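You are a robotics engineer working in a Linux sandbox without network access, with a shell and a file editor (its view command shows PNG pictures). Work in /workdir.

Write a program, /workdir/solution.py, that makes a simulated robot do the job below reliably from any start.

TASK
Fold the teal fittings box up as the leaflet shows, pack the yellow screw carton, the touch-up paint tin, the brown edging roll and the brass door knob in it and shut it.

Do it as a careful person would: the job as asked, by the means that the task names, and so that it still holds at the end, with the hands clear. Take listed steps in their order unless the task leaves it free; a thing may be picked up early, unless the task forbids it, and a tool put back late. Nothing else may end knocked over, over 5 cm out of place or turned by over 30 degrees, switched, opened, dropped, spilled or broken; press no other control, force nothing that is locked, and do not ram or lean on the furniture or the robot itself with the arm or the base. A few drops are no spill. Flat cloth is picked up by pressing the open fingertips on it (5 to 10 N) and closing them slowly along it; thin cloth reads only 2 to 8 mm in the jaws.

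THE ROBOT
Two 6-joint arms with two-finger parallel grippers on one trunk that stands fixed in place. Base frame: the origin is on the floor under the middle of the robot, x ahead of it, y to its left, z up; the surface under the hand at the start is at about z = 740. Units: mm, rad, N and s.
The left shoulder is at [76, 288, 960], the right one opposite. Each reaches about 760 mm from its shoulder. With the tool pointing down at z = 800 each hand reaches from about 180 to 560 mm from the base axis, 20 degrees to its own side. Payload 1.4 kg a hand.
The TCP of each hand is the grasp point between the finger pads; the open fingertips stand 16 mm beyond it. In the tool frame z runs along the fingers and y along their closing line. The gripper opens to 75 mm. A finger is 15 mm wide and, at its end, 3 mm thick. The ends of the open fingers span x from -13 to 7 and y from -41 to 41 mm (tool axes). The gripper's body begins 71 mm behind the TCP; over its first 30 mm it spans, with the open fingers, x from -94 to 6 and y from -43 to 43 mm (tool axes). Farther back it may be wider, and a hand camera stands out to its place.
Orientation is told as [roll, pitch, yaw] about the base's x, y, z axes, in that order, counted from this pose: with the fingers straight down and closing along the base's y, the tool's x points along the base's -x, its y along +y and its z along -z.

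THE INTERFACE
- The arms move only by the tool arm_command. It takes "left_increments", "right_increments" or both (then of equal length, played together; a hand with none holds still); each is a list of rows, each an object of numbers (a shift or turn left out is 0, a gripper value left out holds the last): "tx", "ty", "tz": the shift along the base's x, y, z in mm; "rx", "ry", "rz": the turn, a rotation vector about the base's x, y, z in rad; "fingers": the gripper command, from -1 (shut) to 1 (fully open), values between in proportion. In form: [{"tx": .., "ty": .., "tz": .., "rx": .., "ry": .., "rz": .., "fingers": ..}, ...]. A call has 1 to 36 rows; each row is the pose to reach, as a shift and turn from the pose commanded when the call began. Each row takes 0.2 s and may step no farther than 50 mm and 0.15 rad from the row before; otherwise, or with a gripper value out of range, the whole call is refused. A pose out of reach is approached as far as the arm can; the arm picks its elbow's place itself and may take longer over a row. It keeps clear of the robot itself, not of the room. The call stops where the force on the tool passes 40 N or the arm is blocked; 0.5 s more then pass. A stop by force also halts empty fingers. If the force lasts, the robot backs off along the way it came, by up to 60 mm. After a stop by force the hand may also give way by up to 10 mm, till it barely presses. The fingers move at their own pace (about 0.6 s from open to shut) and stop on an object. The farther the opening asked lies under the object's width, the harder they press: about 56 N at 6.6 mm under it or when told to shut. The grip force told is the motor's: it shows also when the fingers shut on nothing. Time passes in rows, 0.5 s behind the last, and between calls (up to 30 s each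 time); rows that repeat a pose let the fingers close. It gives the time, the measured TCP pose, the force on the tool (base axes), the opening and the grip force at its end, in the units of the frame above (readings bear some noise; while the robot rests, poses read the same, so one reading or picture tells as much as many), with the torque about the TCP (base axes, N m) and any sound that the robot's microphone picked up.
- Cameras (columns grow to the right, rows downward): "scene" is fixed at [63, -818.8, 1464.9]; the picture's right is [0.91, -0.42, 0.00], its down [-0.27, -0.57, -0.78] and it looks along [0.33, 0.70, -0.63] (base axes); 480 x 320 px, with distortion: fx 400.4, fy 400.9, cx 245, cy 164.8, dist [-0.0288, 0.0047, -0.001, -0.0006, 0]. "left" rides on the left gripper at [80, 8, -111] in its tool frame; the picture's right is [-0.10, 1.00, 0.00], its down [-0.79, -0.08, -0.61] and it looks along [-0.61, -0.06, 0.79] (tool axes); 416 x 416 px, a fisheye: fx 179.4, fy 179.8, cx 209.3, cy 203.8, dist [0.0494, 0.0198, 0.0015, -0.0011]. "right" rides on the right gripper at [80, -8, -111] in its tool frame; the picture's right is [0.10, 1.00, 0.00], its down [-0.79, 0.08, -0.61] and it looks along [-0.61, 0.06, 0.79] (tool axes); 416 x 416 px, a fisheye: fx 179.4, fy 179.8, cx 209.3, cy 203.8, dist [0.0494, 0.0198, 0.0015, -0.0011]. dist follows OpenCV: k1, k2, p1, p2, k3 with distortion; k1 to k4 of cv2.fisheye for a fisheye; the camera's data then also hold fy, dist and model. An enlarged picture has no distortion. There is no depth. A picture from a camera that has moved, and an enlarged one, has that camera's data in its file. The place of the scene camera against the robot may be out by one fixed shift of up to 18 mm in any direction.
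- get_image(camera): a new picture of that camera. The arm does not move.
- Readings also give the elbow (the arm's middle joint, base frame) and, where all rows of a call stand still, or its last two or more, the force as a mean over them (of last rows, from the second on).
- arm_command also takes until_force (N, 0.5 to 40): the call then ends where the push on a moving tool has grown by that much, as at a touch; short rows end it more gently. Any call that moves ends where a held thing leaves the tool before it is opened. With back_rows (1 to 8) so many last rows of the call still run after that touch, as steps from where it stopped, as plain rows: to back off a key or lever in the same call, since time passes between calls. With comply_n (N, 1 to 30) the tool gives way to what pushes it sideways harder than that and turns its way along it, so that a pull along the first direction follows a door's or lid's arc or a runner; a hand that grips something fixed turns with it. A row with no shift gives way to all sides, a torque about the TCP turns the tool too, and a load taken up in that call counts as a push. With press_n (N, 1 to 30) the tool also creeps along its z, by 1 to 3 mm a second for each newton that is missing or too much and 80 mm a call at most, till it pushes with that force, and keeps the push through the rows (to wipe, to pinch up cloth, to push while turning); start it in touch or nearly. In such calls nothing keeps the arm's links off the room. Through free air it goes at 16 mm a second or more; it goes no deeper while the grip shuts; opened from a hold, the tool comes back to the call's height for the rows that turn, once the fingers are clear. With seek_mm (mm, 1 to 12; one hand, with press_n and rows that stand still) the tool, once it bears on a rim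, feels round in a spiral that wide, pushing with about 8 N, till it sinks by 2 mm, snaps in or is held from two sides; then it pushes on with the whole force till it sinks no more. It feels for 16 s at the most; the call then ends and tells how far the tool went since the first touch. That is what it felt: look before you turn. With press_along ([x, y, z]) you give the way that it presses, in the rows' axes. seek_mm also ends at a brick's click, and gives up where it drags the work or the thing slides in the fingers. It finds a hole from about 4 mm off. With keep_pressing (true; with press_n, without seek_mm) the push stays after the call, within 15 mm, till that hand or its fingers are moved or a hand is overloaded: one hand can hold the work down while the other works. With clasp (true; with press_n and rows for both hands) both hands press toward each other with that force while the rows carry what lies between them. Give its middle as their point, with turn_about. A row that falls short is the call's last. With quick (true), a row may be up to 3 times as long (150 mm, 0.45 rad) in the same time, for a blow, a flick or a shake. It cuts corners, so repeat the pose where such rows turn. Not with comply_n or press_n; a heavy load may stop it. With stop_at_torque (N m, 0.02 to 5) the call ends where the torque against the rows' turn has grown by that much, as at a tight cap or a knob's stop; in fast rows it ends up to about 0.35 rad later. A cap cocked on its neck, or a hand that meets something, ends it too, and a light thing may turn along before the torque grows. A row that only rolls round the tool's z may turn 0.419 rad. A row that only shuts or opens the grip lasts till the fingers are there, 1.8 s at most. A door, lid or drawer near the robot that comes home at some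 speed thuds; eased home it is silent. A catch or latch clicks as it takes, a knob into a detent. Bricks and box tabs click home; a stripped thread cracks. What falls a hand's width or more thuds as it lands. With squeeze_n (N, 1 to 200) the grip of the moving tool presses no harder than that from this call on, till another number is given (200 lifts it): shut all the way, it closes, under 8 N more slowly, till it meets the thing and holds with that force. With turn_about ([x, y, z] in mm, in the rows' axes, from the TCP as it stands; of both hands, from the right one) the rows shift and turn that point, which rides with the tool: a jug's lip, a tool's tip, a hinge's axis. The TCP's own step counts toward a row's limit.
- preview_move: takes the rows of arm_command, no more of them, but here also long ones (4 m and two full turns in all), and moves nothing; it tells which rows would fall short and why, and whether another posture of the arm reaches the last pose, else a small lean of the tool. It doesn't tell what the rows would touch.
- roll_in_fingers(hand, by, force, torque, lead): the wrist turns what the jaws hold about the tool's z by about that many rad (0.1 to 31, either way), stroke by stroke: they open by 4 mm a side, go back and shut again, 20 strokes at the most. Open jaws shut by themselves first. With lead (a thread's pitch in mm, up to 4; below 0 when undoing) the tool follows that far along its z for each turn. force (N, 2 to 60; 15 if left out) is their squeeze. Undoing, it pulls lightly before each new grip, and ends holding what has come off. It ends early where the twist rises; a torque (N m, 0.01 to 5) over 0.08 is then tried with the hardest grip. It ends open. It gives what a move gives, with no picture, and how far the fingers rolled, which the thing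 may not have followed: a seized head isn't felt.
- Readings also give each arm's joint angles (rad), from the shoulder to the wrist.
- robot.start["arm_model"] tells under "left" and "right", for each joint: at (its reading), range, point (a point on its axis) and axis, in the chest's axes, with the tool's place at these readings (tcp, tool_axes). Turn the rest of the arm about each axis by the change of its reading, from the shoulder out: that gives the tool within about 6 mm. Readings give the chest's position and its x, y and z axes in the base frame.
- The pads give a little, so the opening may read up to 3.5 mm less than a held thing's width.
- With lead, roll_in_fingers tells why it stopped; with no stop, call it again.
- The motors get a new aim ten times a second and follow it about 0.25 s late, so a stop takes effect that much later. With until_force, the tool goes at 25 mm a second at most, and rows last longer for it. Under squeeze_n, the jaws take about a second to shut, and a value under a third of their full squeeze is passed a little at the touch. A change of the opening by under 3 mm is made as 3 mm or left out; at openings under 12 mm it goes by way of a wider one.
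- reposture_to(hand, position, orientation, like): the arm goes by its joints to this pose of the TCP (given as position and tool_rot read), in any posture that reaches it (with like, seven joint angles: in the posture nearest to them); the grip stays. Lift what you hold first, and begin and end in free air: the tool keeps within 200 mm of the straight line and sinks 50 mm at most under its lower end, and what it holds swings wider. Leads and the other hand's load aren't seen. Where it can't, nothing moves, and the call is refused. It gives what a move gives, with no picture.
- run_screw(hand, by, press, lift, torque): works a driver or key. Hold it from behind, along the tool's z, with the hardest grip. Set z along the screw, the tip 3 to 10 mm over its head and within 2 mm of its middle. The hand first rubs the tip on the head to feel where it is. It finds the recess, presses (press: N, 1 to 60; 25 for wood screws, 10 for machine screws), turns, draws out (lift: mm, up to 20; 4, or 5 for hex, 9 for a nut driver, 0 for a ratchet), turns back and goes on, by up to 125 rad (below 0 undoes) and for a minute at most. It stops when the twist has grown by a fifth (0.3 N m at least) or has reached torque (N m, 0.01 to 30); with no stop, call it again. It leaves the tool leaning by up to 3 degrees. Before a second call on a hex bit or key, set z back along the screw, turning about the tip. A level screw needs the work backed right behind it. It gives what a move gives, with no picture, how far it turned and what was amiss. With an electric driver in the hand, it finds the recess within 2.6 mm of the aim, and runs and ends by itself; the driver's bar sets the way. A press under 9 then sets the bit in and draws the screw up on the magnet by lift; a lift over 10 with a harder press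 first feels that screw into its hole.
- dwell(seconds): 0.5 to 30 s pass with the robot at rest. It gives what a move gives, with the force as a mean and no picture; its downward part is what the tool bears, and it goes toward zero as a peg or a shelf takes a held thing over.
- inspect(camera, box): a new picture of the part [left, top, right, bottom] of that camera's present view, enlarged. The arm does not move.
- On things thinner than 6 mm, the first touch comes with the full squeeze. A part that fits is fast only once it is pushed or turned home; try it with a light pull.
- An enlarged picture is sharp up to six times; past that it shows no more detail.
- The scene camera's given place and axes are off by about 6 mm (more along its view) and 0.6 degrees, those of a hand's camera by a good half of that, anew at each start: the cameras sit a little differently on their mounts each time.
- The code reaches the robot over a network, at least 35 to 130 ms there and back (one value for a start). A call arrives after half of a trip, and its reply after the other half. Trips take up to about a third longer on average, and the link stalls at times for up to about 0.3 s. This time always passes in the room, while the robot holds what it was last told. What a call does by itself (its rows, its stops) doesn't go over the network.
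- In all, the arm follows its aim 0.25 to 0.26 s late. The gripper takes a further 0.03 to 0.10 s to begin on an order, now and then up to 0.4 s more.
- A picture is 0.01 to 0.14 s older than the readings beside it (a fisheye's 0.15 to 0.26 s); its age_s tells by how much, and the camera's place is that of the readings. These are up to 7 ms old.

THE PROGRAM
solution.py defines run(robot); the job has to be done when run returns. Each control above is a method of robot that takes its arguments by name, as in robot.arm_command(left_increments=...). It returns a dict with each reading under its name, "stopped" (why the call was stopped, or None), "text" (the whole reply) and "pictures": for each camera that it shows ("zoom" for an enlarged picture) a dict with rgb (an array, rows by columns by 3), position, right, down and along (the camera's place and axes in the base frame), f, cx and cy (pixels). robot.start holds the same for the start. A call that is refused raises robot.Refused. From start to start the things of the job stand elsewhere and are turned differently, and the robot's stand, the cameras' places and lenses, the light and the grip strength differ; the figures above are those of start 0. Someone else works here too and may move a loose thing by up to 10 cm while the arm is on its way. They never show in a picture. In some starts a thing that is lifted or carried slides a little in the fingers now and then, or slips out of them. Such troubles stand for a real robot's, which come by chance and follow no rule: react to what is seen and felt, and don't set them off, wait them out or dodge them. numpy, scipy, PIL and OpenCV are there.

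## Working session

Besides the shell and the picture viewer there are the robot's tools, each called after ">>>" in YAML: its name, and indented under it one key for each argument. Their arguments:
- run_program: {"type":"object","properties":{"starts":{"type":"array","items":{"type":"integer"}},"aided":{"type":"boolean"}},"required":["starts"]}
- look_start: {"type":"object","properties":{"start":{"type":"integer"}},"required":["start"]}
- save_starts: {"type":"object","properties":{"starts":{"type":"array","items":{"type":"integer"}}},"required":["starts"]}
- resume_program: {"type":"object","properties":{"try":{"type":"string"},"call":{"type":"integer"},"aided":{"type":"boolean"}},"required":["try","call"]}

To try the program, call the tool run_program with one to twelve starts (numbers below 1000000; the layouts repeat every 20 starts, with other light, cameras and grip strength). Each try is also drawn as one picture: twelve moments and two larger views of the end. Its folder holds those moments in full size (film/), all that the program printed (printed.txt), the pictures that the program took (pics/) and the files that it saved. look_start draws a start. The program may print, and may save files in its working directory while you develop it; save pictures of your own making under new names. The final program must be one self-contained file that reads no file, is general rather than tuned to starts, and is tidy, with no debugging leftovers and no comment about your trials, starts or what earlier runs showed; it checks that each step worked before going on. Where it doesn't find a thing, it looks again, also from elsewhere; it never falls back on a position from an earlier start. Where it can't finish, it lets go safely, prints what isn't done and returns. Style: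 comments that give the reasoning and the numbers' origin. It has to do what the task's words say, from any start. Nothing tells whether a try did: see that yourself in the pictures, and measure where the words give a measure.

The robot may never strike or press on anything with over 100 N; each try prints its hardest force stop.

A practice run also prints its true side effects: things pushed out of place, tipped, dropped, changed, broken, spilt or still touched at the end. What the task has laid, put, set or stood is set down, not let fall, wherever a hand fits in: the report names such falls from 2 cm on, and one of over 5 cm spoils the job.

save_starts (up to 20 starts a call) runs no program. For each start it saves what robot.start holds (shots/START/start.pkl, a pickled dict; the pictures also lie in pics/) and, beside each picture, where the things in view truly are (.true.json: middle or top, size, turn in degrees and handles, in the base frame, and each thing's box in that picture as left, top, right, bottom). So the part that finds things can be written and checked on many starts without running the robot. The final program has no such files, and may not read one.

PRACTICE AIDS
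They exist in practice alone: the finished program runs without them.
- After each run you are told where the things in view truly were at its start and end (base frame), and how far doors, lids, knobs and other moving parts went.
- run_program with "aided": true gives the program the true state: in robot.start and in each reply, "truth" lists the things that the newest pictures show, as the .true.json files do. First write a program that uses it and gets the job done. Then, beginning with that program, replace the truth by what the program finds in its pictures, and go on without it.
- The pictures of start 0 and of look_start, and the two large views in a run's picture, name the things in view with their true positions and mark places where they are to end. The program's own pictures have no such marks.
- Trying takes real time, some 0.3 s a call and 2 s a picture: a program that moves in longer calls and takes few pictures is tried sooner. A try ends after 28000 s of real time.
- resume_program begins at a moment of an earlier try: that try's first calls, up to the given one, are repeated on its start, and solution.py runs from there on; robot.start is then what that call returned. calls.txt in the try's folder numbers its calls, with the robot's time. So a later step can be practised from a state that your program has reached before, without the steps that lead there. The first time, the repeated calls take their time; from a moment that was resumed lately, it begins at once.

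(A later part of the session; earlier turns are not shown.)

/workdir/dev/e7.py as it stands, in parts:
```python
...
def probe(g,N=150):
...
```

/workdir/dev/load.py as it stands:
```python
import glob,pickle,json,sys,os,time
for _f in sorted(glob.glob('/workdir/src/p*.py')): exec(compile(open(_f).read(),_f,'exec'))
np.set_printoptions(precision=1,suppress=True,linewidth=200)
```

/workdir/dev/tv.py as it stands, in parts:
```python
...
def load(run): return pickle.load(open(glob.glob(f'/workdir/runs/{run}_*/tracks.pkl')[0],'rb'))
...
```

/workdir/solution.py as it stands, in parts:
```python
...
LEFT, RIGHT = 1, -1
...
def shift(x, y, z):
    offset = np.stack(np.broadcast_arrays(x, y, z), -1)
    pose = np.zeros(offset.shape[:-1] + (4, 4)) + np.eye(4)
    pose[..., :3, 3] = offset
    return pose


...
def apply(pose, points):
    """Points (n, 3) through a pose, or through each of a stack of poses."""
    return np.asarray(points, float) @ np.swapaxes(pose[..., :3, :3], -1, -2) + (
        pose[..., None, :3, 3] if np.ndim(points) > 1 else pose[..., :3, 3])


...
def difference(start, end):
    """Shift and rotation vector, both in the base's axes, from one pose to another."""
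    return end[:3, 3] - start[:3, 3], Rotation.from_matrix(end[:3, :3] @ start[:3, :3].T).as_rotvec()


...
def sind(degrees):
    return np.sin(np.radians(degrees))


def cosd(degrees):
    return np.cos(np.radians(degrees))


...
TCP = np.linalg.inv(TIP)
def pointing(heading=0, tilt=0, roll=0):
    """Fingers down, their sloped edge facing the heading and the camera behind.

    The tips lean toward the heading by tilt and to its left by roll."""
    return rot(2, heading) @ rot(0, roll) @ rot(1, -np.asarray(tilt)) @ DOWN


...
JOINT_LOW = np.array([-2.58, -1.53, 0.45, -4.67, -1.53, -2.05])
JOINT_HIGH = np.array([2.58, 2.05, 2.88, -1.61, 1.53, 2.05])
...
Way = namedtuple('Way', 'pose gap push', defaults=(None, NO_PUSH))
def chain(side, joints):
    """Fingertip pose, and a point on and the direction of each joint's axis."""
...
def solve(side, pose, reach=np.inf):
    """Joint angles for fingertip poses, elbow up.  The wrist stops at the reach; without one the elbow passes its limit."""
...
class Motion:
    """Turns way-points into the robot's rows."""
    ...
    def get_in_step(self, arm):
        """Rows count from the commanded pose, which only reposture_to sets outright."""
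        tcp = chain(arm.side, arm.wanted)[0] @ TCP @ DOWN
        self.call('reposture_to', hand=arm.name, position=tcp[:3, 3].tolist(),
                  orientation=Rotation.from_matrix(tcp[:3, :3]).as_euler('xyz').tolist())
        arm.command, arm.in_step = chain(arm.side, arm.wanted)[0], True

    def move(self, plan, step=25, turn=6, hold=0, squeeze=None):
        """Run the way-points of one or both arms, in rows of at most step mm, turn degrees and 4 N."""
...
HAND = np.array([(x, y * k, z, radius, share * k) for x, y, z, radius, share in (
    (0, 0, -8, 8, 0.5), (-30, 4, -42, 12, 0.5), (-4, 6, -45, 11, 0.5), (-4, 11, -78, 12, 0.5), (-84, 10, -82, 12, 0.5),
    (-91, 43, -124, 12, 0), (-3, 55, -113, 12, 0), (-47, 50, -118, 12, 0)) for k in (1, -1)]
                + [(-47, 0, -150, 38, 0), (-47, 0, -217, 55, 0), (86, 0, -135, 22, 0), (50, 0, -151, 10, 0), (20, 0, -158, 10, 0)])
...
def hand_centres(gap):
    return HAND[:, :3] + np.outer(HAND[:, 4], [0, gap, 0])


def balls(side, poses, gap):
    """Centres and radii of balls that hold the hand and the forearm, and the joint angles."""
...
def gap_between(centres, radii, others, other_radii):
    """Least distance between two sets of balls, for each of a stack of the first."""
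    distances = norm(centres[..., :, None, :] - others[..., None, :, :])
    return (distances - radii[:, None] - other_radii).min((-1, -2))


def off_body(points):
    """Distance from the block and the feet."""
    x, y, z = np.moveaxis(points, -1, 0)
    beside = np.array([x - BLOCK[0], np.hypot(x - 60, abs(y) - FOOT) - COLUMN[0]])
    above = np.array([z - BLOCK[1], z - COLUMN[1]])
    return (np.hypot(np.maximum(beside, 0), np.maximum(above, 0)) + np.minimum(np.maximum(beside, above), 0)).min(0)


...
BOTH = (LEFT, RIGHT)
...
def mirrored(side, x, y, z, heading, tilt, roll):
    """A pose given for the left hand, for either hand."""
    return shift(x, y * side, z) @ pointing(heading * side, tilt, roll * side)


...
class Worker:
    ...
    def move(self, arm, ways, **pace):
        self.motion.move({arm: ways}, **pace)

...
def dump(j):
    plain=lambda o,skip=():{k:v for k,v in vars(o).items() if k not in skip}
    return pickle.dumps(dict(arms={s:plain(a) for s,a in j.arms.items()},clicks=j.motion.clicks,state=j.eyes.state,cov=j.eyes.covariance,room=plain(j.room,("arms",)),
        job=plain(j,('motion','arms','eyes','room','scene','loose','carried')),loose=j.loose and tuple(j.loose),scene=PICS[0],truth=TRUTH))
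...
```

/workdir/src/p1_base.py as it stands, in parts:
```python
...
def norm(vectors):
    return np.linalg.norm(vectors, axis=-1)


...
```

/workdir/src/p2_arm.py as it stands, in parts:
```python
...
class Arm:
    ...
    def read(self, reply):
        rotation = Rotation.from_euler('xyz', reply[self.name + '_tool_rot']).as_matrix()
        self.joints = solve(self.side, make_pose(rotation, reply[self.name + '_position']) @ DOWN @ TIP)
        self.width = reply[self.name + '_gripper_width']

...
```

```bash
cd /workdir && cat > dev/probe2.py <<'E'
import pickle,re,time
def run(robot):
    M=Motion(robot); out=[]
    for a in M.arms.values(): M.get_in_step(a)
    M.move({a:Way(mirrored(a.side,400,260,900,0,0,0)) for a in M.arms.values()})
    for a in M.arms.values(): M.get_in_step(a)
    rng=np.random.default_rng(int(abs(robot.start['left_position'][0])*1000)); n=0; t0=time.time()
    def ok(side,P):
        q=solve(side,P); return (np.minimum(q-JOINT_LOW,JOINT_HIGH-q).min(-1)>0.03).all() and (off_body(apply(P,hand_centres(75)))-HAND[:,3]).min()>15
    while n<260 and time.time()-t0<300:
        c=np.array([rng.uniform(330,500),rng.uniform(-80,80)]); d=rng.uniform(-60,60); d=np.array([-sind(d),cosd(d),0])
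        wide=rng.integers(2)
        R={s:pointing(rng.uniform(-180,180),rng.uniform(-20,35),rng.uniform(-35,35)*wide) for s in BOTH}
        G={s:rng.choice([2,2,25,44,75]) for s in BOTH}
        Pr=shift(*(c-60*d[:2]),767+wide*rng.uniform(0,50))@R[RIGHT]
        zl=767+wide*rng.uniform(0,70)
        S=np.arange(420,-40,-3.)
        Pl=np.array([shift(*(c-60*d[:2]+s*d[:2]),zl)@R[LEFT] for s in S])
        if not ok(RIGHT,Pr): continue
        g=gap_between(*balls(LEFT,Pl,G[LEFT])[:2],*balls(RIGHT,Pr,G[RIGHT])[:2])
        if g[0]<70 or g.min()>0: continue
        k=np.argmax(g<62); Pl=Pl[k:k+31]
        if len(Pl)<31 or not ok(LEFT,Pl): continue
        rows={}
        for s,P in ((LEFT,Pl),(RIGHT,np.array([Pr]*31))):
            a=M.arms[s]; q0=solve(s,a.command); mid=chain(s,np.linspace(q0,solve(s,P[0]),6)[1:-1])[0]
            rows[a.name+'_increments']=[dict(zip(('tx','ty','tz','rx','ry','rz'),np.concatenate(difference(a.command@TCP,p@TCP)).tolist()),fingers=float(G[s]/37.5-1)) for p in np.concatenate([mid,P])]
        try: t=robot.preview_move(**rows)['text']
        except robot.Refused as e: t='refused '+str(e)
        out.append((Pl,Pr,G,t)); n+=1
        if n<2: print(t[:600])
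    pickle.dump(out,open('probe.pkl','wb')); print(n)
E
cat src/p*.py dev/probe2.py > solution.py; python3 -m py_compile solution.py; echo ok
```

```text
ok
```

>>> run_program:
  starts: [0,1,2,3]
  aided: true

```text
start 0: the program ran to its end; ended at 50 s after 265 calls; force stops 0; side effects: none; picture: runs/073_start0/film.png
truly, at the start (base frame, mm): teal fittings box middle [331.0, -7.0, 741.0], turned -71.0 degrees; yellow screw carton middle [284.0, 270.0, 752.0], turned -108.0 degrees; teal fittings box inside top [332.0, -6.0, 743.0], turned -71.0 degrees; touch-up paint tin middle [196.0, 156.0, 755.0], turned -155.0 degrees; brown edging roll middle [515.0, -183.0, 751.0], turned -89.0 degrees; brass door knob middle [278.0, -347.0, 753.0], turned 77.0 degrees; teal fittings box left side middle [292.0, 108.0, 741.0], turned to 0.0 degrees (shut 90.0, open 0.0); teal fittings box left back ear middle [387.0, 140.0, 741.0], turned to 0.0 degrees (shut 90.0, open 0.0); teal fittings box back wall middle [426.0, 26.0, 741.0], turned to -0.0 degrees (shut 90.0, open 0.0); teal fittings box left front ear middle [195.0, 75.0, 741.0], turned to -0.0 degrees (shut 90.0, open 0.0); teal fittings box right front ear middle [272.0, -153.0, 741.0], turned to -0.0 degrees (shut 90.0, open 0.0); teal fittings box front wall middle [235.0, -39.0, 741.0], turned to -0.0 degrees (shut 90.0, open 0.0); teal fittings box right side middle [369.0, -121.0, 741.0], turned to 0.0 degrees (shut 90.0, open 0.0); teal fittings box wall top middle [209.0, -47.0, 741.0], turned to -0.0 degrees (shut 90.0, open 0.0); teal fittings box left lid wing middle [484.0, 162.0, 741.0], turned to 0.0 degrees (shut 90.0, open 0.0); teal fittings box lid middle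 [517.0, 56.0, 741.0], turned to 0.0 degrees (shut 90.0, open 0.0)
truly, at the end (base frame, mm): teal fittings box middle [331.0, -7.0, 741.0], turned -71.0 degrees; yellow screw carton middle [284.0, 270.0, 752.0], turned -108.0 degrees; teal fittings box inside top [332.0, -6.0, 743.0], turned -71.0 degrees; touch-up paint tin middle [196.0, 156.0, 755.0], turned -155.0 degrees; brown edging roll middle [515.0, -183.0, 751.0], turned -89.0 degrees; brass door knob middle [278.0, -347.0, 753.0], turned 77.0 degrees; teal fittings box left back ear middle [387.0, 140.0, 741.0], turned to 0.0 degrees (shut 90.0, open 0.0); teal fittings box left lid wing middle [484.0, 162.0, 741.0], turned to 0.0 degrees (shut 90.0, open 0.0); teal fittings box right side middle [369.0, -121.0, 741.0], turned to 0.0 degrees (shut 90.0, open 0.0); teal fittings box right front ear middle [272.0, -153.0, 741.0], turned to -0.0 degrees (shut 90.0, open 0.0); teal fittings box right back ear middle [464.0, -89.0, 741.0], turned to 0.0 degrees (shut 90.0, open 0.0); teal fittings box left side middle [292.0, 108.0, 741.0], turned to 0.0 degrees (shut 90.0, open 0.0); teal fittings box lid middle [517.0, 56.0, 741.0], turned to 0.0 degrees (shut 90.0, open 0.0); teal fittings box back wall middle [426.0, 26.0, 741.0], turned to -0.0 degrees (shut 90.0, open 0.0); fittings box leaflet middle [682.0, -353.0, 873.0], turned -91.0 degrees; teal fittings box right lid wing middle [555.0, -47.0, 741.0], turned to 0.0 degrees (shut 90.0, open 0.0)
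truly, parts that move: teal fittings box left side turns from 90 (shut) to 0 (open) degrees: 0 at the start, 0 to 0 on the way, 0 at the end; teal fittings box left back ear turns from 90 (shut) to 0 (open) degrees: 0 at the start, 0 to 0 on the way, 0 at the end; teal fittings box back wall turns from 90 (shut) to 0 (open) degrees: -0 at the start, -0 to -0 on the way, -0 at the end; teal fittings box left front ear turns from 90 (shut) to 0 (open) degrees: -0 at the start, -0 to -0 on the way, -0 at the end; teal fittings box right front ear turns from 90 (shut) to 0 (open) degrees: -0 at the start, -0 to -0 on the way, -0 at the end; teal fittings box front wall turns from 90 (shut) to 0 (open) degrees: -0 at the start, -0 to -0 on the way, -0 at the end; teal fittings box right side turns from 90 (shut) to 0 (open) degrees: 0 at the start, 0 to 0 on the way, 0 at the end; teal fittings box wall top turns from 90 (shut) to 0 (open) degrees: -0 at the start, -0 to -0 on the way, -0 at the end
every row is in reach
260

start 1: the program ran to its end; ended at 41 s after 265 calls; force stops 0; side effects: none; picture: runs/073_start1/film.png
truly, at the start (base frame, mm): teal fittings box middle [369.0, -77.0, 741.0], turned -79.0 degrees; yellow screw carton middle [437.0, 281.0, 752.0], turned -155.0 degrees; teal fittings box inside top [371.0, -77.0, 743.0], turned -79.0 degrees; touch-up paint tin middle [462.0, 153.0, 755.0], turned -7.0 degrees; brown edging roll middle [255.0, -393.0, 751.0], turned 119.0 degrees; brass door knob middle [392.0, -337.0, 753.0], turned 141.0 degrees; teal fittings box left side middle [347.0, 41.0, 741.0], turned to 0.0 degrees (shut 90.0, open 0.0); teal fittings box left front ear middle [247.0, 22.0, 741.0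], turned to -0.0 degrees (shut 90.0, open 0.0); teal fittings box left back ear middle [446.0, 60.0, 741.0], turned to 0.0 degrees (shut 90.0, open 0.0); teal fittings box right front ear middle [291.0, -215.0, 741.0], turned to -0.0 degrees (shut 90.0, open 0.0); teal fittings box front wall middle [270.0, -96.0, 741.0], turned to -0.0 degrees (shut 90.0, open 0.0); teal fittings box wall top middle [243.0, -101.0, 741.0], turned to -0.0 degrees (shut 90.0, open 0.0); teal fittings box inner wall middle [217.0, -106.0, 741.0], turned to -0.0 degrees (shut 90.0, open 0.0); teal fittings box right side middle [392.0, -196.0, 741.0], turned to 0.0 degrees (shut 90.0, open 0.0); teal fittings box back wall middle [468.0, -59.0, 741.0], turned to -0.0 degrees (shut 90.0, open 0.0); teal fittings box left lid wing middle [545.0, 68.0, 741.0], turned to 0.0 degrees (shut 90.0, open 0.0)
truly, at the end (base frame, mm): teal fittings box middle [369.0, -77.0, 741.0], turned -79.0 degrees; yellow screw carton middle [437.0, 281.0, 752.0], turned -155.0 degrees; teal fittings box inside top [371.0, -77.0, 743.0], turned -79.0 degrees; touch-up paint tin middle [462.0, 153.0, 755.0], turned -7.0 degrees; brown edging roll middle [255.0, -393.0, 751.0], turned 119.0 degrees; brass door knob middle [392.0, -337.0, 753.0], turned 141.0 degrees; teal fittings box right side middle [392.0, -196.0, 741.0], turned to 0.0 degrees (shut 90.0, open 0.0); teal fittings box right front ear middle [291.0, -215.0, 741.0], turned to -0.0 degrees (shut 90.0, open 0.0); teal fittings box right back ear middle [490.0, -177.0, 741.0], turned to 0.0 degrees (shut 90.0, open 0.0); teal fittings box front wall middle [270.0, -96.0, 741.0], turned to -0.0 degrees (shut 90.0, open 0.0); teal fittings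 box left back ear middle [446.0, 60.0, 741.0], turned to 0.0 degrees (shut 90.0, open 0.0); teal fittings box back wall middle [468.0, -59.0, 741.0], turned to -0.0 degrees (shut 90.0, open 0.0); teal fittings box right lid wing middle [586.0, -149.0, 741.0], turned to 0.0 degrees (shut 90.0, open 0.0); teal fittings box wall top middle [243.0, -101.0, 741.0], turned to -0.0 degrees (shut 90.0, open 0.0); teal fittings box left side middle [347.0, 41.0, 741.0], turned to 0.0 degrees (shut 90.0, open 0.0); teal fittings box inner wall middle [217.0, -106.0, 741.0], turned to -0.0 degrees (shut 90.0, open 0.0)
truly, parts that move: teal fittings box left side turns from 90 (shut) to 0 (open) degrees: 0 at the start, 0 to 0 on the way, 0 at the end; teal fittings box left front ear turns from 90 (shut) to 0 (open) degrees: -0 at the start, -0 to -0 on the way, -0 at the end; teal fittings box left back ear turns from 90 (shut) to 0 (open) degrees: 0 at the start, 0 to 0 on the way, 0 at the end; teal fittings box right front ear turns from 90 (shut) to 0 (open) degrees: -0 at the start, -0 to -0 on the way, -0 at the end; teal fittings box front wall turns from 90 (shut) to 0 (open) degrees: -0 at the start, -0 to -0 on the way, -0 at the end; teal fittings box wall top turns from 90 (shut) to 0 (open) degrees: -0 at the start, -0 to -0 on the way, -0 at the end; teal fittings box inner wall turns from 90 (shut) to 0 (open) degrees: -0 at the start, -0 to -0 on the way, -0 at the end; teal fittings box right side turns from 90 (shut) to 0 (open) degrees: 0 at the start, 0 to 0 on the way, 0 at the end
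left hand would fall short: row 34, 35 (row 34: the arm would meet the other arm; short by 6.0 mm and 0.0 rad; another posture of the arm reaches the last pose)
260

start 2: the program ran to its end; ended at 25 s after 265 calls; force stops 0; side effects: none; picture: runs/073_start2/film.png
truly, at the start (base frame, mm): teal fittings box middle [326.0, 55.0, 741.0], turned -76.0 degrees; yellow screw carton middle [374.0, 353.0, 752.0], turned 126.0 degrees; teal fittings box inside top [328.0, 55.0, 743.0], turned -76.0 degrees; touch-up paint tin middle [319.0, 249.0, 755.0], turned 159.0 degrees; brown edging roll middle [223.0, -197.0, 751.0], turned -22.0 degrees; brass door knob middle [489.0, -233.0, 753.0], turned -134.0 degrees; teal fittings box right side middle [356.0, -62.0, 741.0], turned to 0.0 degrees (shut 90.0, open 0.0); teal fittings box right front ear middle [257.0, -87.0, 741.0], turned to -0.0 degrees (shut 90.0, open 0.0); teal fittings box right back ear middle [453.0, -37.0, 741.0], turned to 0.0 degrees (shut 90.0, open 0.0); teal fittings box front wall middle [228.0, 30.0, 741.0], turned to -0.0 degrees (shut 90.0, open 0.0); teal fittings box left side middle [296.0, 172.0, 741.0], turned to 0.0 degrees (shut 90.0, open 0.0); teal fittings box left back ear middle [393.0, 196.0, 741.0], turned to 0.0 degrees (shut 90.0, open 0.0); teal fittings box wall top middle [202.0, 23.0, 741.0], turned to -0.0 degrees (shut 90.0, open 0.0); teal fittings box inner wall middle [176.0, 16.0, 741.0], turned to 0.0 degrees (shut 90.0, open 0.0); teal fittings box back wall middle [424.0, 79.0, 741.0], turned to -0.0 degrees (shut 90.0, open 0.0); teal fittings box left front ear middle [197.0, 146.0, 741.0], turned to -0.0 degrees (shut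 90.0, open 0.0)
truly, at the end (base frame, mm): teal fittings box middle [326.0, 55.0, 741.0], turned -76.0 degrees; yellow screw carton middle [374.0, 353.0, 752.0], turned 126.0 degrees; teal fittings box inside top [328.0, 55.0, 743.0], turned -76.0 degrees; touch-up paint tin middle [319.0, 249.0, 755.0], turned 159.0 degrees; brown edging roll middle [223.0, -197.0, 751.0], turned -22.0 degrees; brass door knob middle [489.0, -233.0, 753.0], turned -134.0 degrees; teal fittings box left back ear middle [393.0, 196.0, 741.0], turned to 0.0 degrees (shut 90.0, open 0.0); teal fittings box left lid wing middle [492.0, 211.0, 741.0], turned to 0.0 degrees (shut 90.0, open 0.0); teal fittings box left side middle [296.0, 172.0, 741.0], turned to 0.0 degrees (shut 90.0, open 0.0); teal fittings box back wall middle [424.0, 79.0, 741.0], turned to -0.0 degrees (shut 90.0, open 0.0); teal fittings box lid middle [516.0, 103.0, 741.0], turned to 0.0 degrees (shut 90.0, open 0.0); fittings box leaflet middle [650.0, -311.0, 873.0], turned -89.0 degrees; teal fittings box right side middle [356.0, -62.0, 741.0], turned to 0.0 degrees (shut 90.0, open 0.0); teal fittings box right front ear middle [257.0, -87.0, 741.0], turned to -0.0 degrees (shut 90.0, open 0.0); teal fittings box right back ear middle [453.0, -37.0, 741.0], turned to 0.0 degrees (shut 90.0, open 0.0); teal fittings box left front ear middle [197.0, 146.0, 741.0], turned to -0.0 degrees (shut 90.0, open 0.0)
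truly, parts that move: teal fittings box right side turns from 90 (shut) to 0 (open) degrees: 0 at the start, 0 to 0 on the way, 0 at the end; teal fittings box right front ear turns from 90 (shut) to 0 (open) degrees: -0 at the start, -0 to -0 on the way, -0 at the end; teal fittings box right back ear turns from 90 (shut) to 0 (open) degrees: 0 at the start, 0 to 0 on the way, 0 at the end; teal fittings box front wall turns from 90 (shut) to 0 (open) degrees: -0 at the start, -0 to -0 on the way, -0 at the end; teal fittings box left side turns from 90 (shut) to 0 (open) degrees: 0 at the start, 0 to 0 on the way, 0 at the end; teal fittings box left back ear turns from 90 (shut) to 0 (open) degrees: 0 at the start, 0 to 0 on the way, 0 at the end; teal fittings box wall top turns from 90 (shut) to 0 (open) degrees: -0 at the start, -0 to -0 on the way, -0 at the end; teal fittings box inner wall turns from 90 (shut) to 0 (open) degrees: 0 at the start, 0 to 0 on the way, 0 at the end
every row is in reach
260

start 3: the program ran to its end; ended at 38 s after 265 calls; force stops 0; side effects: none; picture: runs/073_start3/film.png
truly, at the start (base frame, mm): teal fittings box middle [420.0, -74.0, 741.0], turned -81.0 degrees; yellow screw carton middle [476.0, 127.0, 752.0], turned -160.0 degrees; teal fittings box inside top [422.0, -74.0, 743.0], turned -81.0 degrees; touch-up paint tin middle [489.0, 246.0, 755.0], turned -41.0 degrees; brown edging roll middle [494.0, -368.0, 751.0], turned 76.0 degrees; brass door knob middle [341.0, -436.0, 753.0], turned 174.0 degrees; teal fittings box right front ear middle [338.0, -209.0, 741.0], turned to -0.0 degrees (shut 90.0, open 0.0); teal fittings box right side middle [440.0, -193.0, 741.0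], turned to 0.0 degrees (shut 90.0, open 0.0); teal fittings box wall top middle [294.0, -94.0, 741.0], turned to -0.0 degrees (shut 90.0, open 0.0); teal fittings box inner wall middle [267.0, -99.0, 741.0], turned to -0.0 degrees (shut 90.0, open 0.0); teal fittings box front wall middle [321.0, -90.0, 741.0], turned to -0.0 degrees (shut 90.0, open 0.0); teal fittings box right back ear middle [538.0, -177.0, 741.0], turned to 0.0 degrees (shut 90.0, open 0.0); teal fittings box left front ear middle [300.0, 29.0, 741.0], turned to -0.0 degrees (shut 90.0, open 0.0); teal fittings box back wall middle [520.0, -58.0, 741.0], turned to -0.0 degrees (shut 90.0, open 0.0); teal fittings box left side middle [401.0, 45.0, 741.0], turned to 0.0 degrees (shut 90.0, open 0.0); teal fittings box right lid wing middle [635.0, -151.0, 741.0], turned to 0.0 degrees (shut 90.0, open 0.0)
truly, at the end (base frame, mm): teal fittings box middle [420.0, -74.0, 741.0], turned -81.0 degrees; yellow screw carton middle [476.0, 127.0, 752.0], turned -160.0 degrees; teal fittings box inside top [422.0, -74.0, 743.0], turned -81.0 degrees; touch-up paint tin middle [489.0, 246.0, 755.0], turned -41.0 degrees; brown edging roll middle [494.0, -368.0, 751.0], turned 76.0 degrees; brass door knob middle [341.0, -436.0, 753.0], turned 174.0 degrees; teal fittings box right front ear middle [338.0, -209.0, 741.0], turned to -0.0 degrees (shut 90.0, open 0.0); teal fittings box right side middle [440.0, -193.0, 741.0], turned to 0.0 degrees (shut 90.0, open 0.0); teal fittings box right back ear middle [538.0, -177.0, 741.0], turned to 0.0 degrees (shut 90.0, open 0.0); teal fittings box front wall middle [321.0, -90.0, 741.0], turned to -0.0 degrees (shut 90.0, open 0.0); teal fittings box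 wall top middle [294.0, -94.0, 741.0], turned to -0.0 degrees (shut 90.0, open 0.0); teal fittings box inner wall middle [267.0, -99.0, 741.0], turned to -0.0 degrees (shut 90.0, open 0.0); teal fittings box left side middle [401.0, 45.0, 741.0], turned to 0.0 degrees (shut 90.0, open 0.0); teal fittings box left back ear middle [500.0, 61.0, 741.0], turned to 0.0 degrees (shut 90.0, open 0.0); teal fittings box back wall middle [520.0, -58.0, 741.0], turned to -0.0 degrees (shut 90.0, open 0.0); teal fittings box left front ear middle [300.0, 29.0, 741.0], turned to -0.0 degrees (shut 90.0, open 0.0)
truly, parts that move: teal fittings box right front ear turns from 90 (shut) to 0 (open) degrees: -0 at the start, -0 to -0 on the way, -0 at the end; teal fittings box right side turns from 90 (shut) to 0 (open) degrees: 0 at the start, 0 to 0 on the way, 0 at the end; teal fittings box wall top turns from 90 (shut) to 0 (open) degrees: -0 at the start, -0 to -0 on the way, -0 at the end; teal fittings box inner wall turns from 90 (shut) to 0 (open) degrees: -0 at the start, -0 to -0 on the way, -0 at the end; teal fittings box front wall turns from 90 (shut) to 0 (open) degrees: -0 at the start, -0 to -0 on the way, -0 at the end; teal fittings box right back ear turns from 90 (shut) to 0 (open) degrees: 0 at the start, 0 to 0 on the way, 0 at the end; teal fittings box left front ear turns from 90 (shut) to 0 (open) degrees: -0 at the start, -0 to -0 on the way, -0 at the end; teal fittings box back wall turns from 90 (shut) to 0 (open) degrees: -0 at the start, -0 to -0 on the way, -0 at the end
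left hand would fall short: row 24, 25, 26, 27, 28, 29, 30, 31, 32, 33, 34, 35 (row 24: the arm would meet the other arm; short by 5.0 mm and 0.0 rad; another posture of the arm reaches the last pose)
260
```

```bash
cd /workdir && cat > dev/aa2.py <<'E'
exec(open('/workdir/dev/load.py').read())
import collections
S=[]
for f in glob.glob('/workdir/runs/073_*/probe.pkl'):
    for Pl,Pr,G,t in pickle.load(open(f,'rb')):
        m=re.findall(r'\(row (\d+): ([^;]+); short by ([\d.]+) mm and ([\d.]+)',t)
        if not m:
            if 'every row' in t: S.append((Pl[-1],Pr,G,False))
            continue
        r,why,mm,rad=min(m,key=lambda x:int(x[0])); r=int(r)
        if 'other arm' not in why or r<6: print(r,why) if r>=5 else None; continue
        S.append((Pl[r-5],Pr,G,True))
pickle.dump(S,open('/workdir/dev/aa.pkl','wb'))
out=collections.defaultdict(list); gs=[]
for Pl,Pr,G,hit in S:
    a,ra,_=balls(LEFT,Pl,G[LEFT]); b,rb,_=balls(RIGHT,Pr,G[RIGHT])
    D=norm(a[:,None]-b[None])-ra[:,None]-rb[None]; i,j=np.unravel_index(D.argmin(),D.shape)
    f=lambda i:i//2*2 if i<16 else i
    if hit: out[tuple(sorted((f(i),f(j))))].append(D.min()); gs.append(D.min())
print(len(S),len(gs),np.percentile(gs,[0,5,25,50,75,90,95,99,100]))
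for k,v in sorted(out.items(),key=lambda kv:-max(kv[1])): print([int(x) for x in k],len(v),np.percentile(v,[0,50,90,100]))
E
python3 dev/aa2.py | head -50
```

```text
1039 487 [-28.9 -16.2  -5.5   1.2   8.2  17.5  23.5  44.4  48.6]
[10, 17] 17 [-16.3   3.1  28.5  48.6]
[17, 18] 16 [-15.3  14.7  44.7  47.6]
[8, 10] 39 [-12.    3.4  17.9  46. ]
[12, 18] 6 [ 4.3 25.7 40.9 45.4]
[2, 10] 2 [10.1 26.2 39.2 42.4]
[8, 14] 17 [-14.2  -1.7  17.6  37.5]
[10, 21] 1 [36.7 36.7 36.7 36.7]
[10, 18] 15 [-14.7  14.2  24.4  36.3]
[10, 10] 34 [-20.6  -2.1   9.1  32.5]
[17, 23] 1 [32. 32. 32. 32.]
[10, 12] 30 [-18.6   0.6   8.9  28. ]
[21, 21] 58 [-28.9   0.5  11.8  24.8]
[17, 17] 26 [-18.5   7.9  17.1  24.4]
[17, 21] 18 [-25.   -5.4  16.1  23.4]
[12, 14] 38 [-13.8   0.6  12.4  21.9]
[6, 10] 2 [ 3.  11.7 18.7 20.5]
[8, 12] 47 [-19.7  -5.3   9.5  20.1]
[14, 17] 1 [19.4 19.4 19.4 19.4]
[8, 16] 2 [-3.1  7.5 16.  18.1]
[12, 17] 2 [15.6 16.  16.4 16.5]
[16, 18] 2 [ 6.2 11.  14.8 15.8]
[14, 18] 1 [14.2 14.2 14.2 14.2]
[10, 14] 39 [-19.7  -1.3   9.2  13.6]
[4, 12] 1 [12.3 12.3 12.3 12.3]
[6, 8] 1 [12.3 12.3 12.3 12.3]
[8, 18] 7 [-20.   -4.9   8.5  12.1]
[12, 12] 15 [-18.1  -2.9   5.9  11.1]
[2, 18] 2 [-22.8  -6.7   6.3   9.5]
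[14, 19] 1 [9.2 9.2 9.2 9.2]
[10, 19] 3 [1.5 6.5 8.4 8.8]
[10, 16] 12 [-5.2  1.   5.   7.3]
[14, 14] 6 [-10.7   0.7   4.8   7.2]
[21, 23] 2 [-16.3  -5.4   3.4   5.6]
[8, 8] 10 [-18.9  -3.4   4.1   4.7]
[0, 2] 1 [3.9 3.9 3.9 3.9]
[12, 16] 2 [-7.2 -1.8  2.4  3.5]
[21, 24] 1 [3.2 3.2 3.2 3.2]
[2, 8] 1 [-0. -0. -0. -0.]
[2, 4] 1 [-0.6 -0.6 -0.6 -0.6]
[6, 12] 2 [-13.3  -8.   -3.7  -2.6]
[4, 8] 1 [-3.7 -3.7 -3.7 -3.7]
[6, 14] 1 [-4.3 -4.3 -4.3 -4.3]
[21, 22] 2 [-9.4 -7.5 -6.  -5.7]
[6, 18] 1 [-10.6 -10.6 -10.6 -10.6]
```

```bash
cd /workdir && cat > dev/aa3.py <<'E'
exec(open('/workdir/dev/load.py').read())
from scipy.optimize import least_squares
S=pickle.load(open('/workdir/dev/aa.pkl','rb'))
P={1:np.array([s[0] for s in S]),-1:np.array([s[1] for s in S])}; G={k:np.array([s[2][k] for s in S],float) for k in (1,-1)}; hit=np.array([s[3] for s in S])
piv={k:chain(k,solve(k,P[k]))[1] for k in P}
def model(H,F,k,gap):
    c=H[None,:,:3]+gap[:,None,None]*H[None,:,4,None]*np.array([0,1,0])
    hand=np.einsum('nij,nkj->nki',P[k][:,:3,:3],c)+P[k][:,None,:3,3]
    p=piv[k]; fore=p[:,3:4]+np.linspace(0,1,5)[:,None]*(p[:,2:3]-p[:,3:4])
    return np.concatenate([hand,fore],1),np.r_[H[:,3],F[0],[F[1]]*4]
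def gaps(H,F,g=G,soft=0):
    a,ra=model(H,F,1,g[1]); b,rb=model(H,F,-1,g[-1])
    D=(norm(a[:,:,None]-b[:,None])-ra[:,None]-rb).reshape(len(a),-1)
    m=D.min(1)
    return m-soft*np.log(np.exp(-(D-m[:,None])/soft).sum(1)) if soft else m
for name,g in (('row',G),('75',{k:G[k]*0+75 for k in G}),('0',{k:G[k]*0 for k in G})):
    d=gaps(HAND,(60,38),g); print(name,np.percentile(d[hit],[0,5,25,50,75,95,100]),d[hit].std(),'miss',np.percentile(d[~hit],[0,5,50,95]))
pairs=np.array([(0,0,-8,8,.5),(-30,4,-42,12,.5),(-4,6,-45,11,.5),(-4,11,-78,12,.5),(-84,10,-82,12,.5),(-91,43,-124,12,0),(-3,55,-113,12,0),(-47,50,-118,12,0),(-47,15,-200,30,0)],float)
single=np.array([(-47,0,-150,38,0),(-47,0,-217,45,0),(86,0,-135,22,0),(50,0,-151,10,0),(20,0,-158,10,0),(-80,0,-180,20,0),(80,0,-170,10,0)],float)
def build(x):
    p=pairs.copy(); p[:,:4]+=x[:p[:,:4].size].reshape(-1,4); s=single.copy(); s[:,[0,2,3]]+=x[p[:,:4].size:-2].reshape(-1,3)
    return np.vstack([p,p*[1,-1,1,1,-1],s]),(55+x[-2],38+x[-1]),p,s
for name,g in (('75',{k:G[k]*0+75 for k in G}),('row',G)):
    def res(x):
        H,F,*_=build(x); d=gaps(H,F,g,1.0)
        return np.r_[np.where(hit,d,np.minimum(d,0)),0.25*x]
    x=least_squares(res,np.zeros(pairs[:,:4].size+3*len(single)+2),loss='soft_l1',f_scale=5,max_nfev=25).x
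    H,F,p,s=build(x); d=gaps(H,F,g); print(name,np.percentile(d[hit],[0,5,25,50,75,95,100]),d[hit].std(),'miss',np.percentile(d[~hit],[0,5,50,95])); print(p,s,F)
E
time python3 dev/aa3.py
```

```text
row [-28.9 -16.2  -5.5   1.2   8.2  23.5  48.6] 12.609468228014823 miss [-30.1 -21.9  -6.4  11.9]
75 [-28.9 -17.6  -7.7  -1.4   6.4  23.7  48.6] 12.783712485447117 miss [-30.1 -21.6  -6.3  12.6]
0 [-28.9 -15.6  -3.9   1.8   8.9  24.4  55.1] 12.690265252119401 miss [-30.1 -20.   -4.7  15.3]
75 [-16.   -8.3  -2.3   1.2   5.4  14.1  31.9] 6.865181898017213 miss [-18.8  -6.2   4.7  20.2]
[[  19.4    4.4  -11.7    5.2    0.5]
 [ -29.1   14.2  -48.3    4.     0.5]
 [   9.7   20.4  -49.1    7.9    0.5]
 [  -9.5   17.5 -100.4    5.3    0.5]
 [ -84.4   11.4  -86.4    7.5    0.5]
 [-117.4   50.4 -127.2   12.     0. ]
 [  12.    66.2 -126.7    7.6    0. ]
 [ -49.4   60.6 -116.5    6.7    0. ]
 [ -50.9   46.  -204.1   21.     0. ]] [[ -48.9    0.  -148.9   17.7    0. ]
 [ -92.6    0.  -213.1   18.5    0. ]
 [ 120.3    0.  -124.    10.6    0. ]
 [  44.5    0.  -147.     3.4    0. ]
 [  -1.     0.  -176.6   11.4    0. ]
 [-102.7    0.  -172.3    9.8    0. ]
 [  72.1    0.  -174.     1.8    0. ]] (np.float64(48.2407523032262), np.float64(34.07094657484432))
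row [-16.3  -8.4  -2.5   1.2   5.6  12.9  32.3] 6.76921578835532 miss [-18.5  -5.9   5.7  23.2]
[[  -4.1    3.2  -10.4    7.5    0.5]
 [ -31.9   64.1  -52.2    7.2    0.5]
 [   6.7   12.1  -63.5    5.     0.5]
 [   1.5   25.9  -83.9    3.6    0.5]
 [-103.8   13.3  -96.8    7.1    0.5]
 [-111.4   54.2 -146.    11.5    0. ]
 [   0.4   63.7 -136.1    8.4    0. ]
 [ -49.8   65.5 -139.2    7.2    0. ]
 [ -48.6   53.7 -209.6   14.9    0. ]] [[ -41.9    0.  -169.1   29.8    0. ]
 [-101.4    0.  -221.3   11.2    0. ]
 [ 114.3    0.  -124.4    9.5    0. ]
 [  34.5    0.  -161.7    3.6    0. ]
 [  31.7    0.  -190.8    6.7    0. ]
 [-110.9    0.  -180.5    7.9    0. ]
 [  66.1    0.  -191.8    3.6    0. ]] (np.float64(49.90213784403325), np.float64(35.33127970659895))
real	2m27.793s
user	2m16.043s
sys	0m15.725s
```

```bash
cd /workdir && cat src/p3_box.py | sed -n 1,75p; cat dev/dry2.py; cat dev/fake.py | head -80
```

```text
# ---------------------------------------------------------------- the box

CARD = 3.0
WALL_TOP = 51.1                             # height of the folded walls

# The flat blank as measured: u runs from the middle of the base toward the lid, v to the left.
# A panel hangs on its parent by a crease through a point, and points away from it in a direction.
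Panel = namedtuple('Panel', 'parent hinge length outline')


def make_panel(parent, crease, direction, length, outline):
    hinge = shift(*crease, CARD / 2) @ rot(2, direction - 90)   # x along the crease, y outward
    return Panel(parent, hinge, length, np.array(outline, float))


def both_halves(half):
    return half + [(u, -v) for u, v in reversed(half)]


PANELS = {
    'base': make_panel(None, (0, 0), 0, 0, both_halves([(-76.5, 96.5), (76.5, 96.5)])),
    'front wall': make_panel('base', (-76.5, 0), 180, 48.1, both_halves([(-124.6, 98), (-76.5, 98)])),
    'wall top': make_panel('front wall', (-124.6, 0), 180, 6.6, both_halves([(-131.2, 95), (-124.6, 95)])),
    'inner wall': make_panel('wall top', (-131.2, 0), 180, 47.5, both_halves(
        [(-178.7, 37), (-181.3, 38), (-181.3, 70), (-178.7, 71), (-178.7, 91.2), (-131.2, 93.5)])),
    'back wall': make_panel('base', (76.5, 0), 0, 48.1, both_halves([(76.5, 98), (124.6, 98)])),
    'lid': make_panel('back wall', (124.6, 0), 0, 143.4, both_halves([(124.6, 92), (268, 92)])),
    'flap': make_panel('lid', (268, 0), 0, 38, both_halves([(268, 88), (306, 76)])),
}
for _side, _name in SIDE_NAME.items():
    for _part, _parent, _crease, _direction, _length, _outline in (
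            ('side', 'base', (0, 96.5), 90, 48, [(-73.2, 96.5), (-73.2, 144.6), (73.2, 144.6), (73.2, 96.5)]),
            ('front ear', _name + ' side', (-73.2, 122), 180, 60,
             [(-73.2, 99.5), (-133.9, 99.5), (-133.9, 133), (-116, 142.8), (-73.2, 142.8)]),
            ('back ear', _name + ' side', (73.2, 122), 0, 54,
             [(73.2, 99.5), (127.2, 100), (127.2, 132.5), (108, 142.8), (73.2, 142.8)]),
            ('wing', 'lid', (205, 92), 90, 40,
             [(130, 92), (132.3, 99.5), (140.4, 111.5), (155.3, 123.4), (173, 131.7), (244, 132.3), (259.5, 92)])):
        PANELS[f'{_name} {_part}'] = make_panel(_parent, (_crease[0], _crease[1] * _side), _direction * _side,
                                                _length, np.array(_outline) * [1, _side])
PARTS = list(PANELS)
CREASES = PARTS[1:]
SIDE_NEXT_TO = {LEFT: 'left side', RIGHT: 'right side'}
SIDES = list(SIDE_NEXT_TO.values())
EARS = {side: [f'{name} front ear', f'{name} back ear'] for side, name in SIDE_NAME.items()}
FRONT = ['front wall', 'wall top', 'inner wall']
LID_FLAPS = ['left wing', 'right wing', 'flap']
BACK = ['back wall', 'lid']
FLAT = dict.fromkeys(CREASES, 0)
LOCKED = {**dict.fromkeys(SIDES + [EARS[LEFT][0], EARS[RIGHT][0]], 89.5), **dict(zip(FRONT, (89.5, 85, 94.5)))}


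def lineage(part):
    """The part and the panels that it hangs on, down to the base."""
    return [part] + lineage(PANELS[part].parent) if part else []


def moved_by(creases):
    return [part for part in PARTS if set(creases) & set(lineage(part))]


def sample_blank():
    """A map of the panels at 1 mm, and points along their edges: place, outward normal, panel, cut or crease."""
    labels = np.full((320, 520), -1, np.int16)
    for i, panel in enumerate(PANELS.values()):
        cv2.fillPoly(labels, [np.round((panel.outline + MAP_ORIGIN) * 8).astype(np.int32)], i, shift=3)
    places, normals, owners, cut = [], [], [], []
    for i, (part, panel) in enumerate(PANELS.items()):
        hinges = [p.hinge for name, p in PANELS.items() if p.parent and part in (name, p.parent)]
        for a, b in zip(panel.outline, np.roll(panel.outline, -1, 0)):
            length = norm(b - a)
            normal = unit(b - a) @ [[0, 1], [-1, 0]]
            if cv2.pointPolygonTest(panel.outline.astype(np.float32), ((a + b) / 2 + normal / 2).tolist(), False) > 0:
                normal = -normal
            folded = any(abs((np.array([a, b]) - h[:2, 3]) @ h[:2, 1]).max() < 0.1 for h in hinges)
"""dry run of the real program on logged rooms, ideal robot and perception"""
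exec(open('dev/rep.py').read()); exec(open('dev/fake.py').read())
D=pickle.load(open('/tmp/D.pkl','rb'))
VERB=len(sys.argv)>1
class Dry(Job):
    def survey(s):
        V,E=D[s.run]; H=[v for i,v in enumerate(V[:24]) if i%12<5]
        for a in s.arms.values(): s.motion.get_in_step(a)
        s.eyes.expect_place(E.box.place,1); s.room.chart(H,E.box); s.room.charted=True
        for a in s.arms.values(): s.rest(a)
        return H
    def look(s,slack=8): s.loose=NONE_LOOSE; s.pics+=3
    def find_box(s): pass
    def picture(s,arm): s.pics+=1; return None
    def sighting(s,name,view,near): return 2,np.array(near,float)
    def glance(s,arm): s.pics+=1
    def grip_card(s,arm,pose): s.move(arm,s.way(pose,0),step=5,hold=4)
    def choose(s,ch,place=None,beside=None,things=None):
        o,r=Job.choose(s,ch,place,beside,things)
        if place is None: s.rat.append((round(r),s.what[-20:],o.choice))
        return o,r
    def bring(s,*a,**k):
        p=s.box.place.copy(); Job.bring(s,*a,**k)
        if norm(p-s.box.place)>1: s.moves.append(s.what.replace('folding the ','')[:12]+str(s.box.place.round().astype(int).tolist()))
    def until(s,what,*a): s.what=what; Job.until(s,what,*a)
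def watch(tr,gaps):
    j=J[0]; B={k:balls(k,tr[k],40) for k in tr}
    for k in tr:
        if any(sys._getframe(i).f_code.co_name in('prise','press','lift_off') for i in range(4,8)) or not j.room.charted or norm(tr[k][0,:3,3]-tr[k][-1,:3,3])<1e-6: continue
        c=j.room.clearance(k,tr[k],30).min()
        if c<-8: j.warn.append((j.what[-16:],k,'room',round(c)))
        g=gap_between(B[k][0][:,6:],B[k][1][6:],j.box.points(moved_by(j.loose.creases) if j.loose else ()),0).min()
        if g<-2:
            P=j.box.points(moved_by(j.loose.creases) if j.loose else ()); d=norm(B[k][0][:,6:,None]-P)-B[k][1][6:,None]; a,b,c=np.unravel_index(d.argmin(),d.shape)
            j.warn.append((j.what[-16:],k,'card',round(g),f'{sys._getframe(4).f_code.co_name}/{sys._getframe(7).f_code.co_name} row {a}/{len(d)} ball {b+6} at {apply(np.linalg.inv(j.box.pose),P[c]).round()}'))
    g=gap_between(B[1][0],B[1][1],*B[-1][:2]).min()
    if g<3: j.warn.append((j.what[-16:],'arms',round(g)))
_call=Motion.call
def call(s,name,**kw):
    r=_call(s,name,**kw); j=J[0]
    for a in s.arms.values():
        if a.gap==0 and kw.get('squeeze_n')==25 and a.name+'_increments' in kw: a.fw=[t.width for n,t in THINGS.items() if n in j.what][0]
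        if a.gap==0 and kw.get('squeeze_n') in (11,13): a.fw=60
        if a.gap==0 and kw.get('squeeze_n')==18: a.fw=9
        if a.gap>0: a.fw=None
        if getattr(a,'fw',None): a.width=a.fw
    if 'locking' in j.what: s.clicks+=1
    return r
Motion.call=call; Eyes.admit=lambda s,v:None
_pin=pinpoint
def pinpoint(mark,view,near,floor=0): return _pin(mark,view,near,floor) if view else (np.array(near,float),1)
for run in ['039_start'+a for a in sys.argv[1:]] or D:
    st=pickle.load(open(f'runs/{run}/log.pkl','rb'))[0]; r=Fake(st); j=Dry(r); J=[j]; j.run=run; j.rat=[]; j.moves=[]; j.warn=[]; j.pics=0; j.what=''; r.watch=watch; t0=time.time()
    j.eyes.state[17:]=0; j.eyes.publish(); FRICTION[:]=0
    try:
        for s in j.steps(): j.until(*s)
    except GiveUp as e: print('GIVEUP',e)
    print(run[4:],'calls',r.n,'pics',j.pics,'t',round(r.s['t']),'cpu',round(time.time()-t0),*j.moves)
    print('   low',[x for x in j.rat if x[0]<(12 if VERB else 3)]); print('   warn',*sorted(set(j.warn),key=str)[:6],sep='\n     ')
    if VERB: print(j.room.things)
"""ideal robot for dry runs"""
class Fake:
    class Refused(Exception): pass
    def __init__(s,st):
        s.start=st; s.s=dict(st,text='',stopped=None); s.n=0; s.notes=[]
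        s.c={k:make_pose(Rotation.from_euler('xyz',st[h+'_tool_rot']).as_matrix(),st[h+'_position'])@DOWN for k,h in SIDE_NAME.items()}
        s.watch=None
    def rep(s):
        s.n+=1
        for k,h in SIDE_NAME.items():
            T=s.c[k]@DOWN; s.s[h+'_position']=list(T[:3,3]); s.s[h+'_tool_rot']=list(Rotation.from_matrix(T[:3,:3]).as_euler('xyz'))
        return dict(s.s)
    def reposture_to(s,hand,position,orientation,**k):
        s.c[1 if hand=='left' else -1]=make_pose(Rotation.from_euler('xyz',orientation).as_matrix(),position)@DOWN; return s.rep()
    def arm_command(s,**kw):
        tr={k:[s.c[k]] for k in SIDE_NAME}; gaps={k:[s.s[h+'_gripper_width']] for k,h in SIDE_NAME.items()}
        for k,h in SIDE_NAME.items():
            rows=kw.get(h+'_increments')
            if not rows: continue
            assert len(rows)<=36; T0=s.c[k]
            for r in rows:
                T=make_pose(Rotation.from_rotvec([r['r'+x] for x in 'xyz']).as_matrix()@T0[:3,:3],T0[:3,3]+[r['t'+x] for x in 'xyz'])
                d,w=difference(tr[k][-1],T); assert norm(d)<=50 and norm(w)<=0.15
                tr[k].append(T)
                if 'fingers' in r: s.s[h+'_gripper_width']=(r['fingers']+1)*37.5
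                gaps[k].append(s.s[h+'_gripper_width'])
            s.c[k]=T
        n=max(map(len,tr.values())); s.s['t']+=0.2*n+0.3
        if s.watch: s.watch({k:np.array(v+v[-1:]*(n-len(v)))@TIP for k,v in tr.items()},{k:v+v[-1:]*(n-len(v)) for k,v in gaps.items()})
        return s.rep()
    def inspect(s,**k): r=s.rep(); r['pictures']={'zoom':s.start['pictures']['scene']}; return r
    def __getattr__(s,n): return lambda **k: s.rep()
```

```bash
cd /workdir && cat > dev/aa4.py <<'E'
exec(open('/workdir/dev/load.py').read())
# gaps achieved in the 072 two-handed moves (read poses)
import collections
G=collections.defaultdict(list)
for run in sorted(glob.glob('runs/072_*')):
    JL=pickle.load(open(run+'/jl.pkl','rb')); q={}
    for N,who,side,q0,q1,w,c,s,p,rows in JL:
        q[side]=q1
        if len(q)==2:
            path=np.linspace(q0,q1,8)
            g=gap_between(*balls(side,chain(side,path)[0],10)[:2],*balls(-side,chain(-side,q[-side])[0],10)[:2]).min()
            if g<60: G[who].append((round(g),run[-3:]))
for k,v in sorted(G.items(),key=lambda kv:min(kv[1])): print(k,len(v),' '.join(f'{g}@{r}' for g,r in sorted(v)[:12]))
E
python3 dev/aa4.py
```

```text
crease<curl_front<form_front 22 -19@131 -13@127 -12@131 -5@127 21@128 25@128 34@136 35@136 39@137 41@126 41@126 41@128
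crease<fold_ear<stepped 85 5@124 6@136 7@123 8@126 8@128 9@127 11@127 11@139 12@135 16@123 17@123 17@128
let_go<crease<fold_ear 41 5@124 6@136 7@123 8@126 8@128 9@127 11@127 12@135 15@139 16@123 17@123 17@128
release_all<recover 8 9@139 9@139 9@139 9@139 26@134 26@134 26@134 26@134
release_all 6 9@139 9@139 9@139 26@134 26@134 26@134
tuck_flap<swing_lid<shut 46 14@127 14@127 16@124 16@124 16@126 16@126 16@131 16@131 16@136 16@136 19@126 19@128
let_go<travel<rest 9 19@127 20@139 21@136 25@128 26@135 33@131 36@120 53@126 56@124
travel<travel<rest 29 20@127 22@136 23@127 23@135 25@128 26@139 28@135 29@123 30@123 32@131 33@136 34@135
lift_off<lock_front<form_front 30 20@127 22@123 23@131 24@127 24@131 24@135 25@123 26@135 26@136 26@136 28@126 28@128
press<lock_front<form_front 40 21@131 21@131 23@127 24@123 24@136 24@136 25@123 25@127 26@127 27@128 27@128 28@123
travel<travel<hover 41 23@127 24@123 24@127 24@127 26@126 27@123 27@131 27@135 27@136 28@137 29@123 29@126
lock_front<form_front<stepped 32 24@131 25@127 26@136 27@123 27@127 28@123 28@135 30@126 30@128 31@135 32@131 32@131
settle<press<lock_front 9 28@127 29@123 29@127 29@135 31@135 42@128 42@128 44@120 47@120
crease<raise_back<stepped 10 29@128 43@131 45@123 45@128 48@127 48@136 54@126 56@124 57@135 59@123
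roll_front<lock_front<form_front 77 37@131 37@136 37@136 38@131 38@131 38@136 39@131 39@131 40@126 40@126 40@128 40@128
settle<tuck_flap<swing_lid 25 46@127 46@127 49@131 50@126 50@127 50@131 50@136 51@124 51@124 52@124 52@126 52@126
curl_front<form_front<stepped 2 51@128 51@128
lift_off<shut<stepped 6 55@127 55@131 56@136 58@126 59@124 60@128
shut<stepped 5 58@131 59@127 59@127 59@127 59@136
swing_lid<shut<stepped 4 59@124 59@131 60@127 60@136
```

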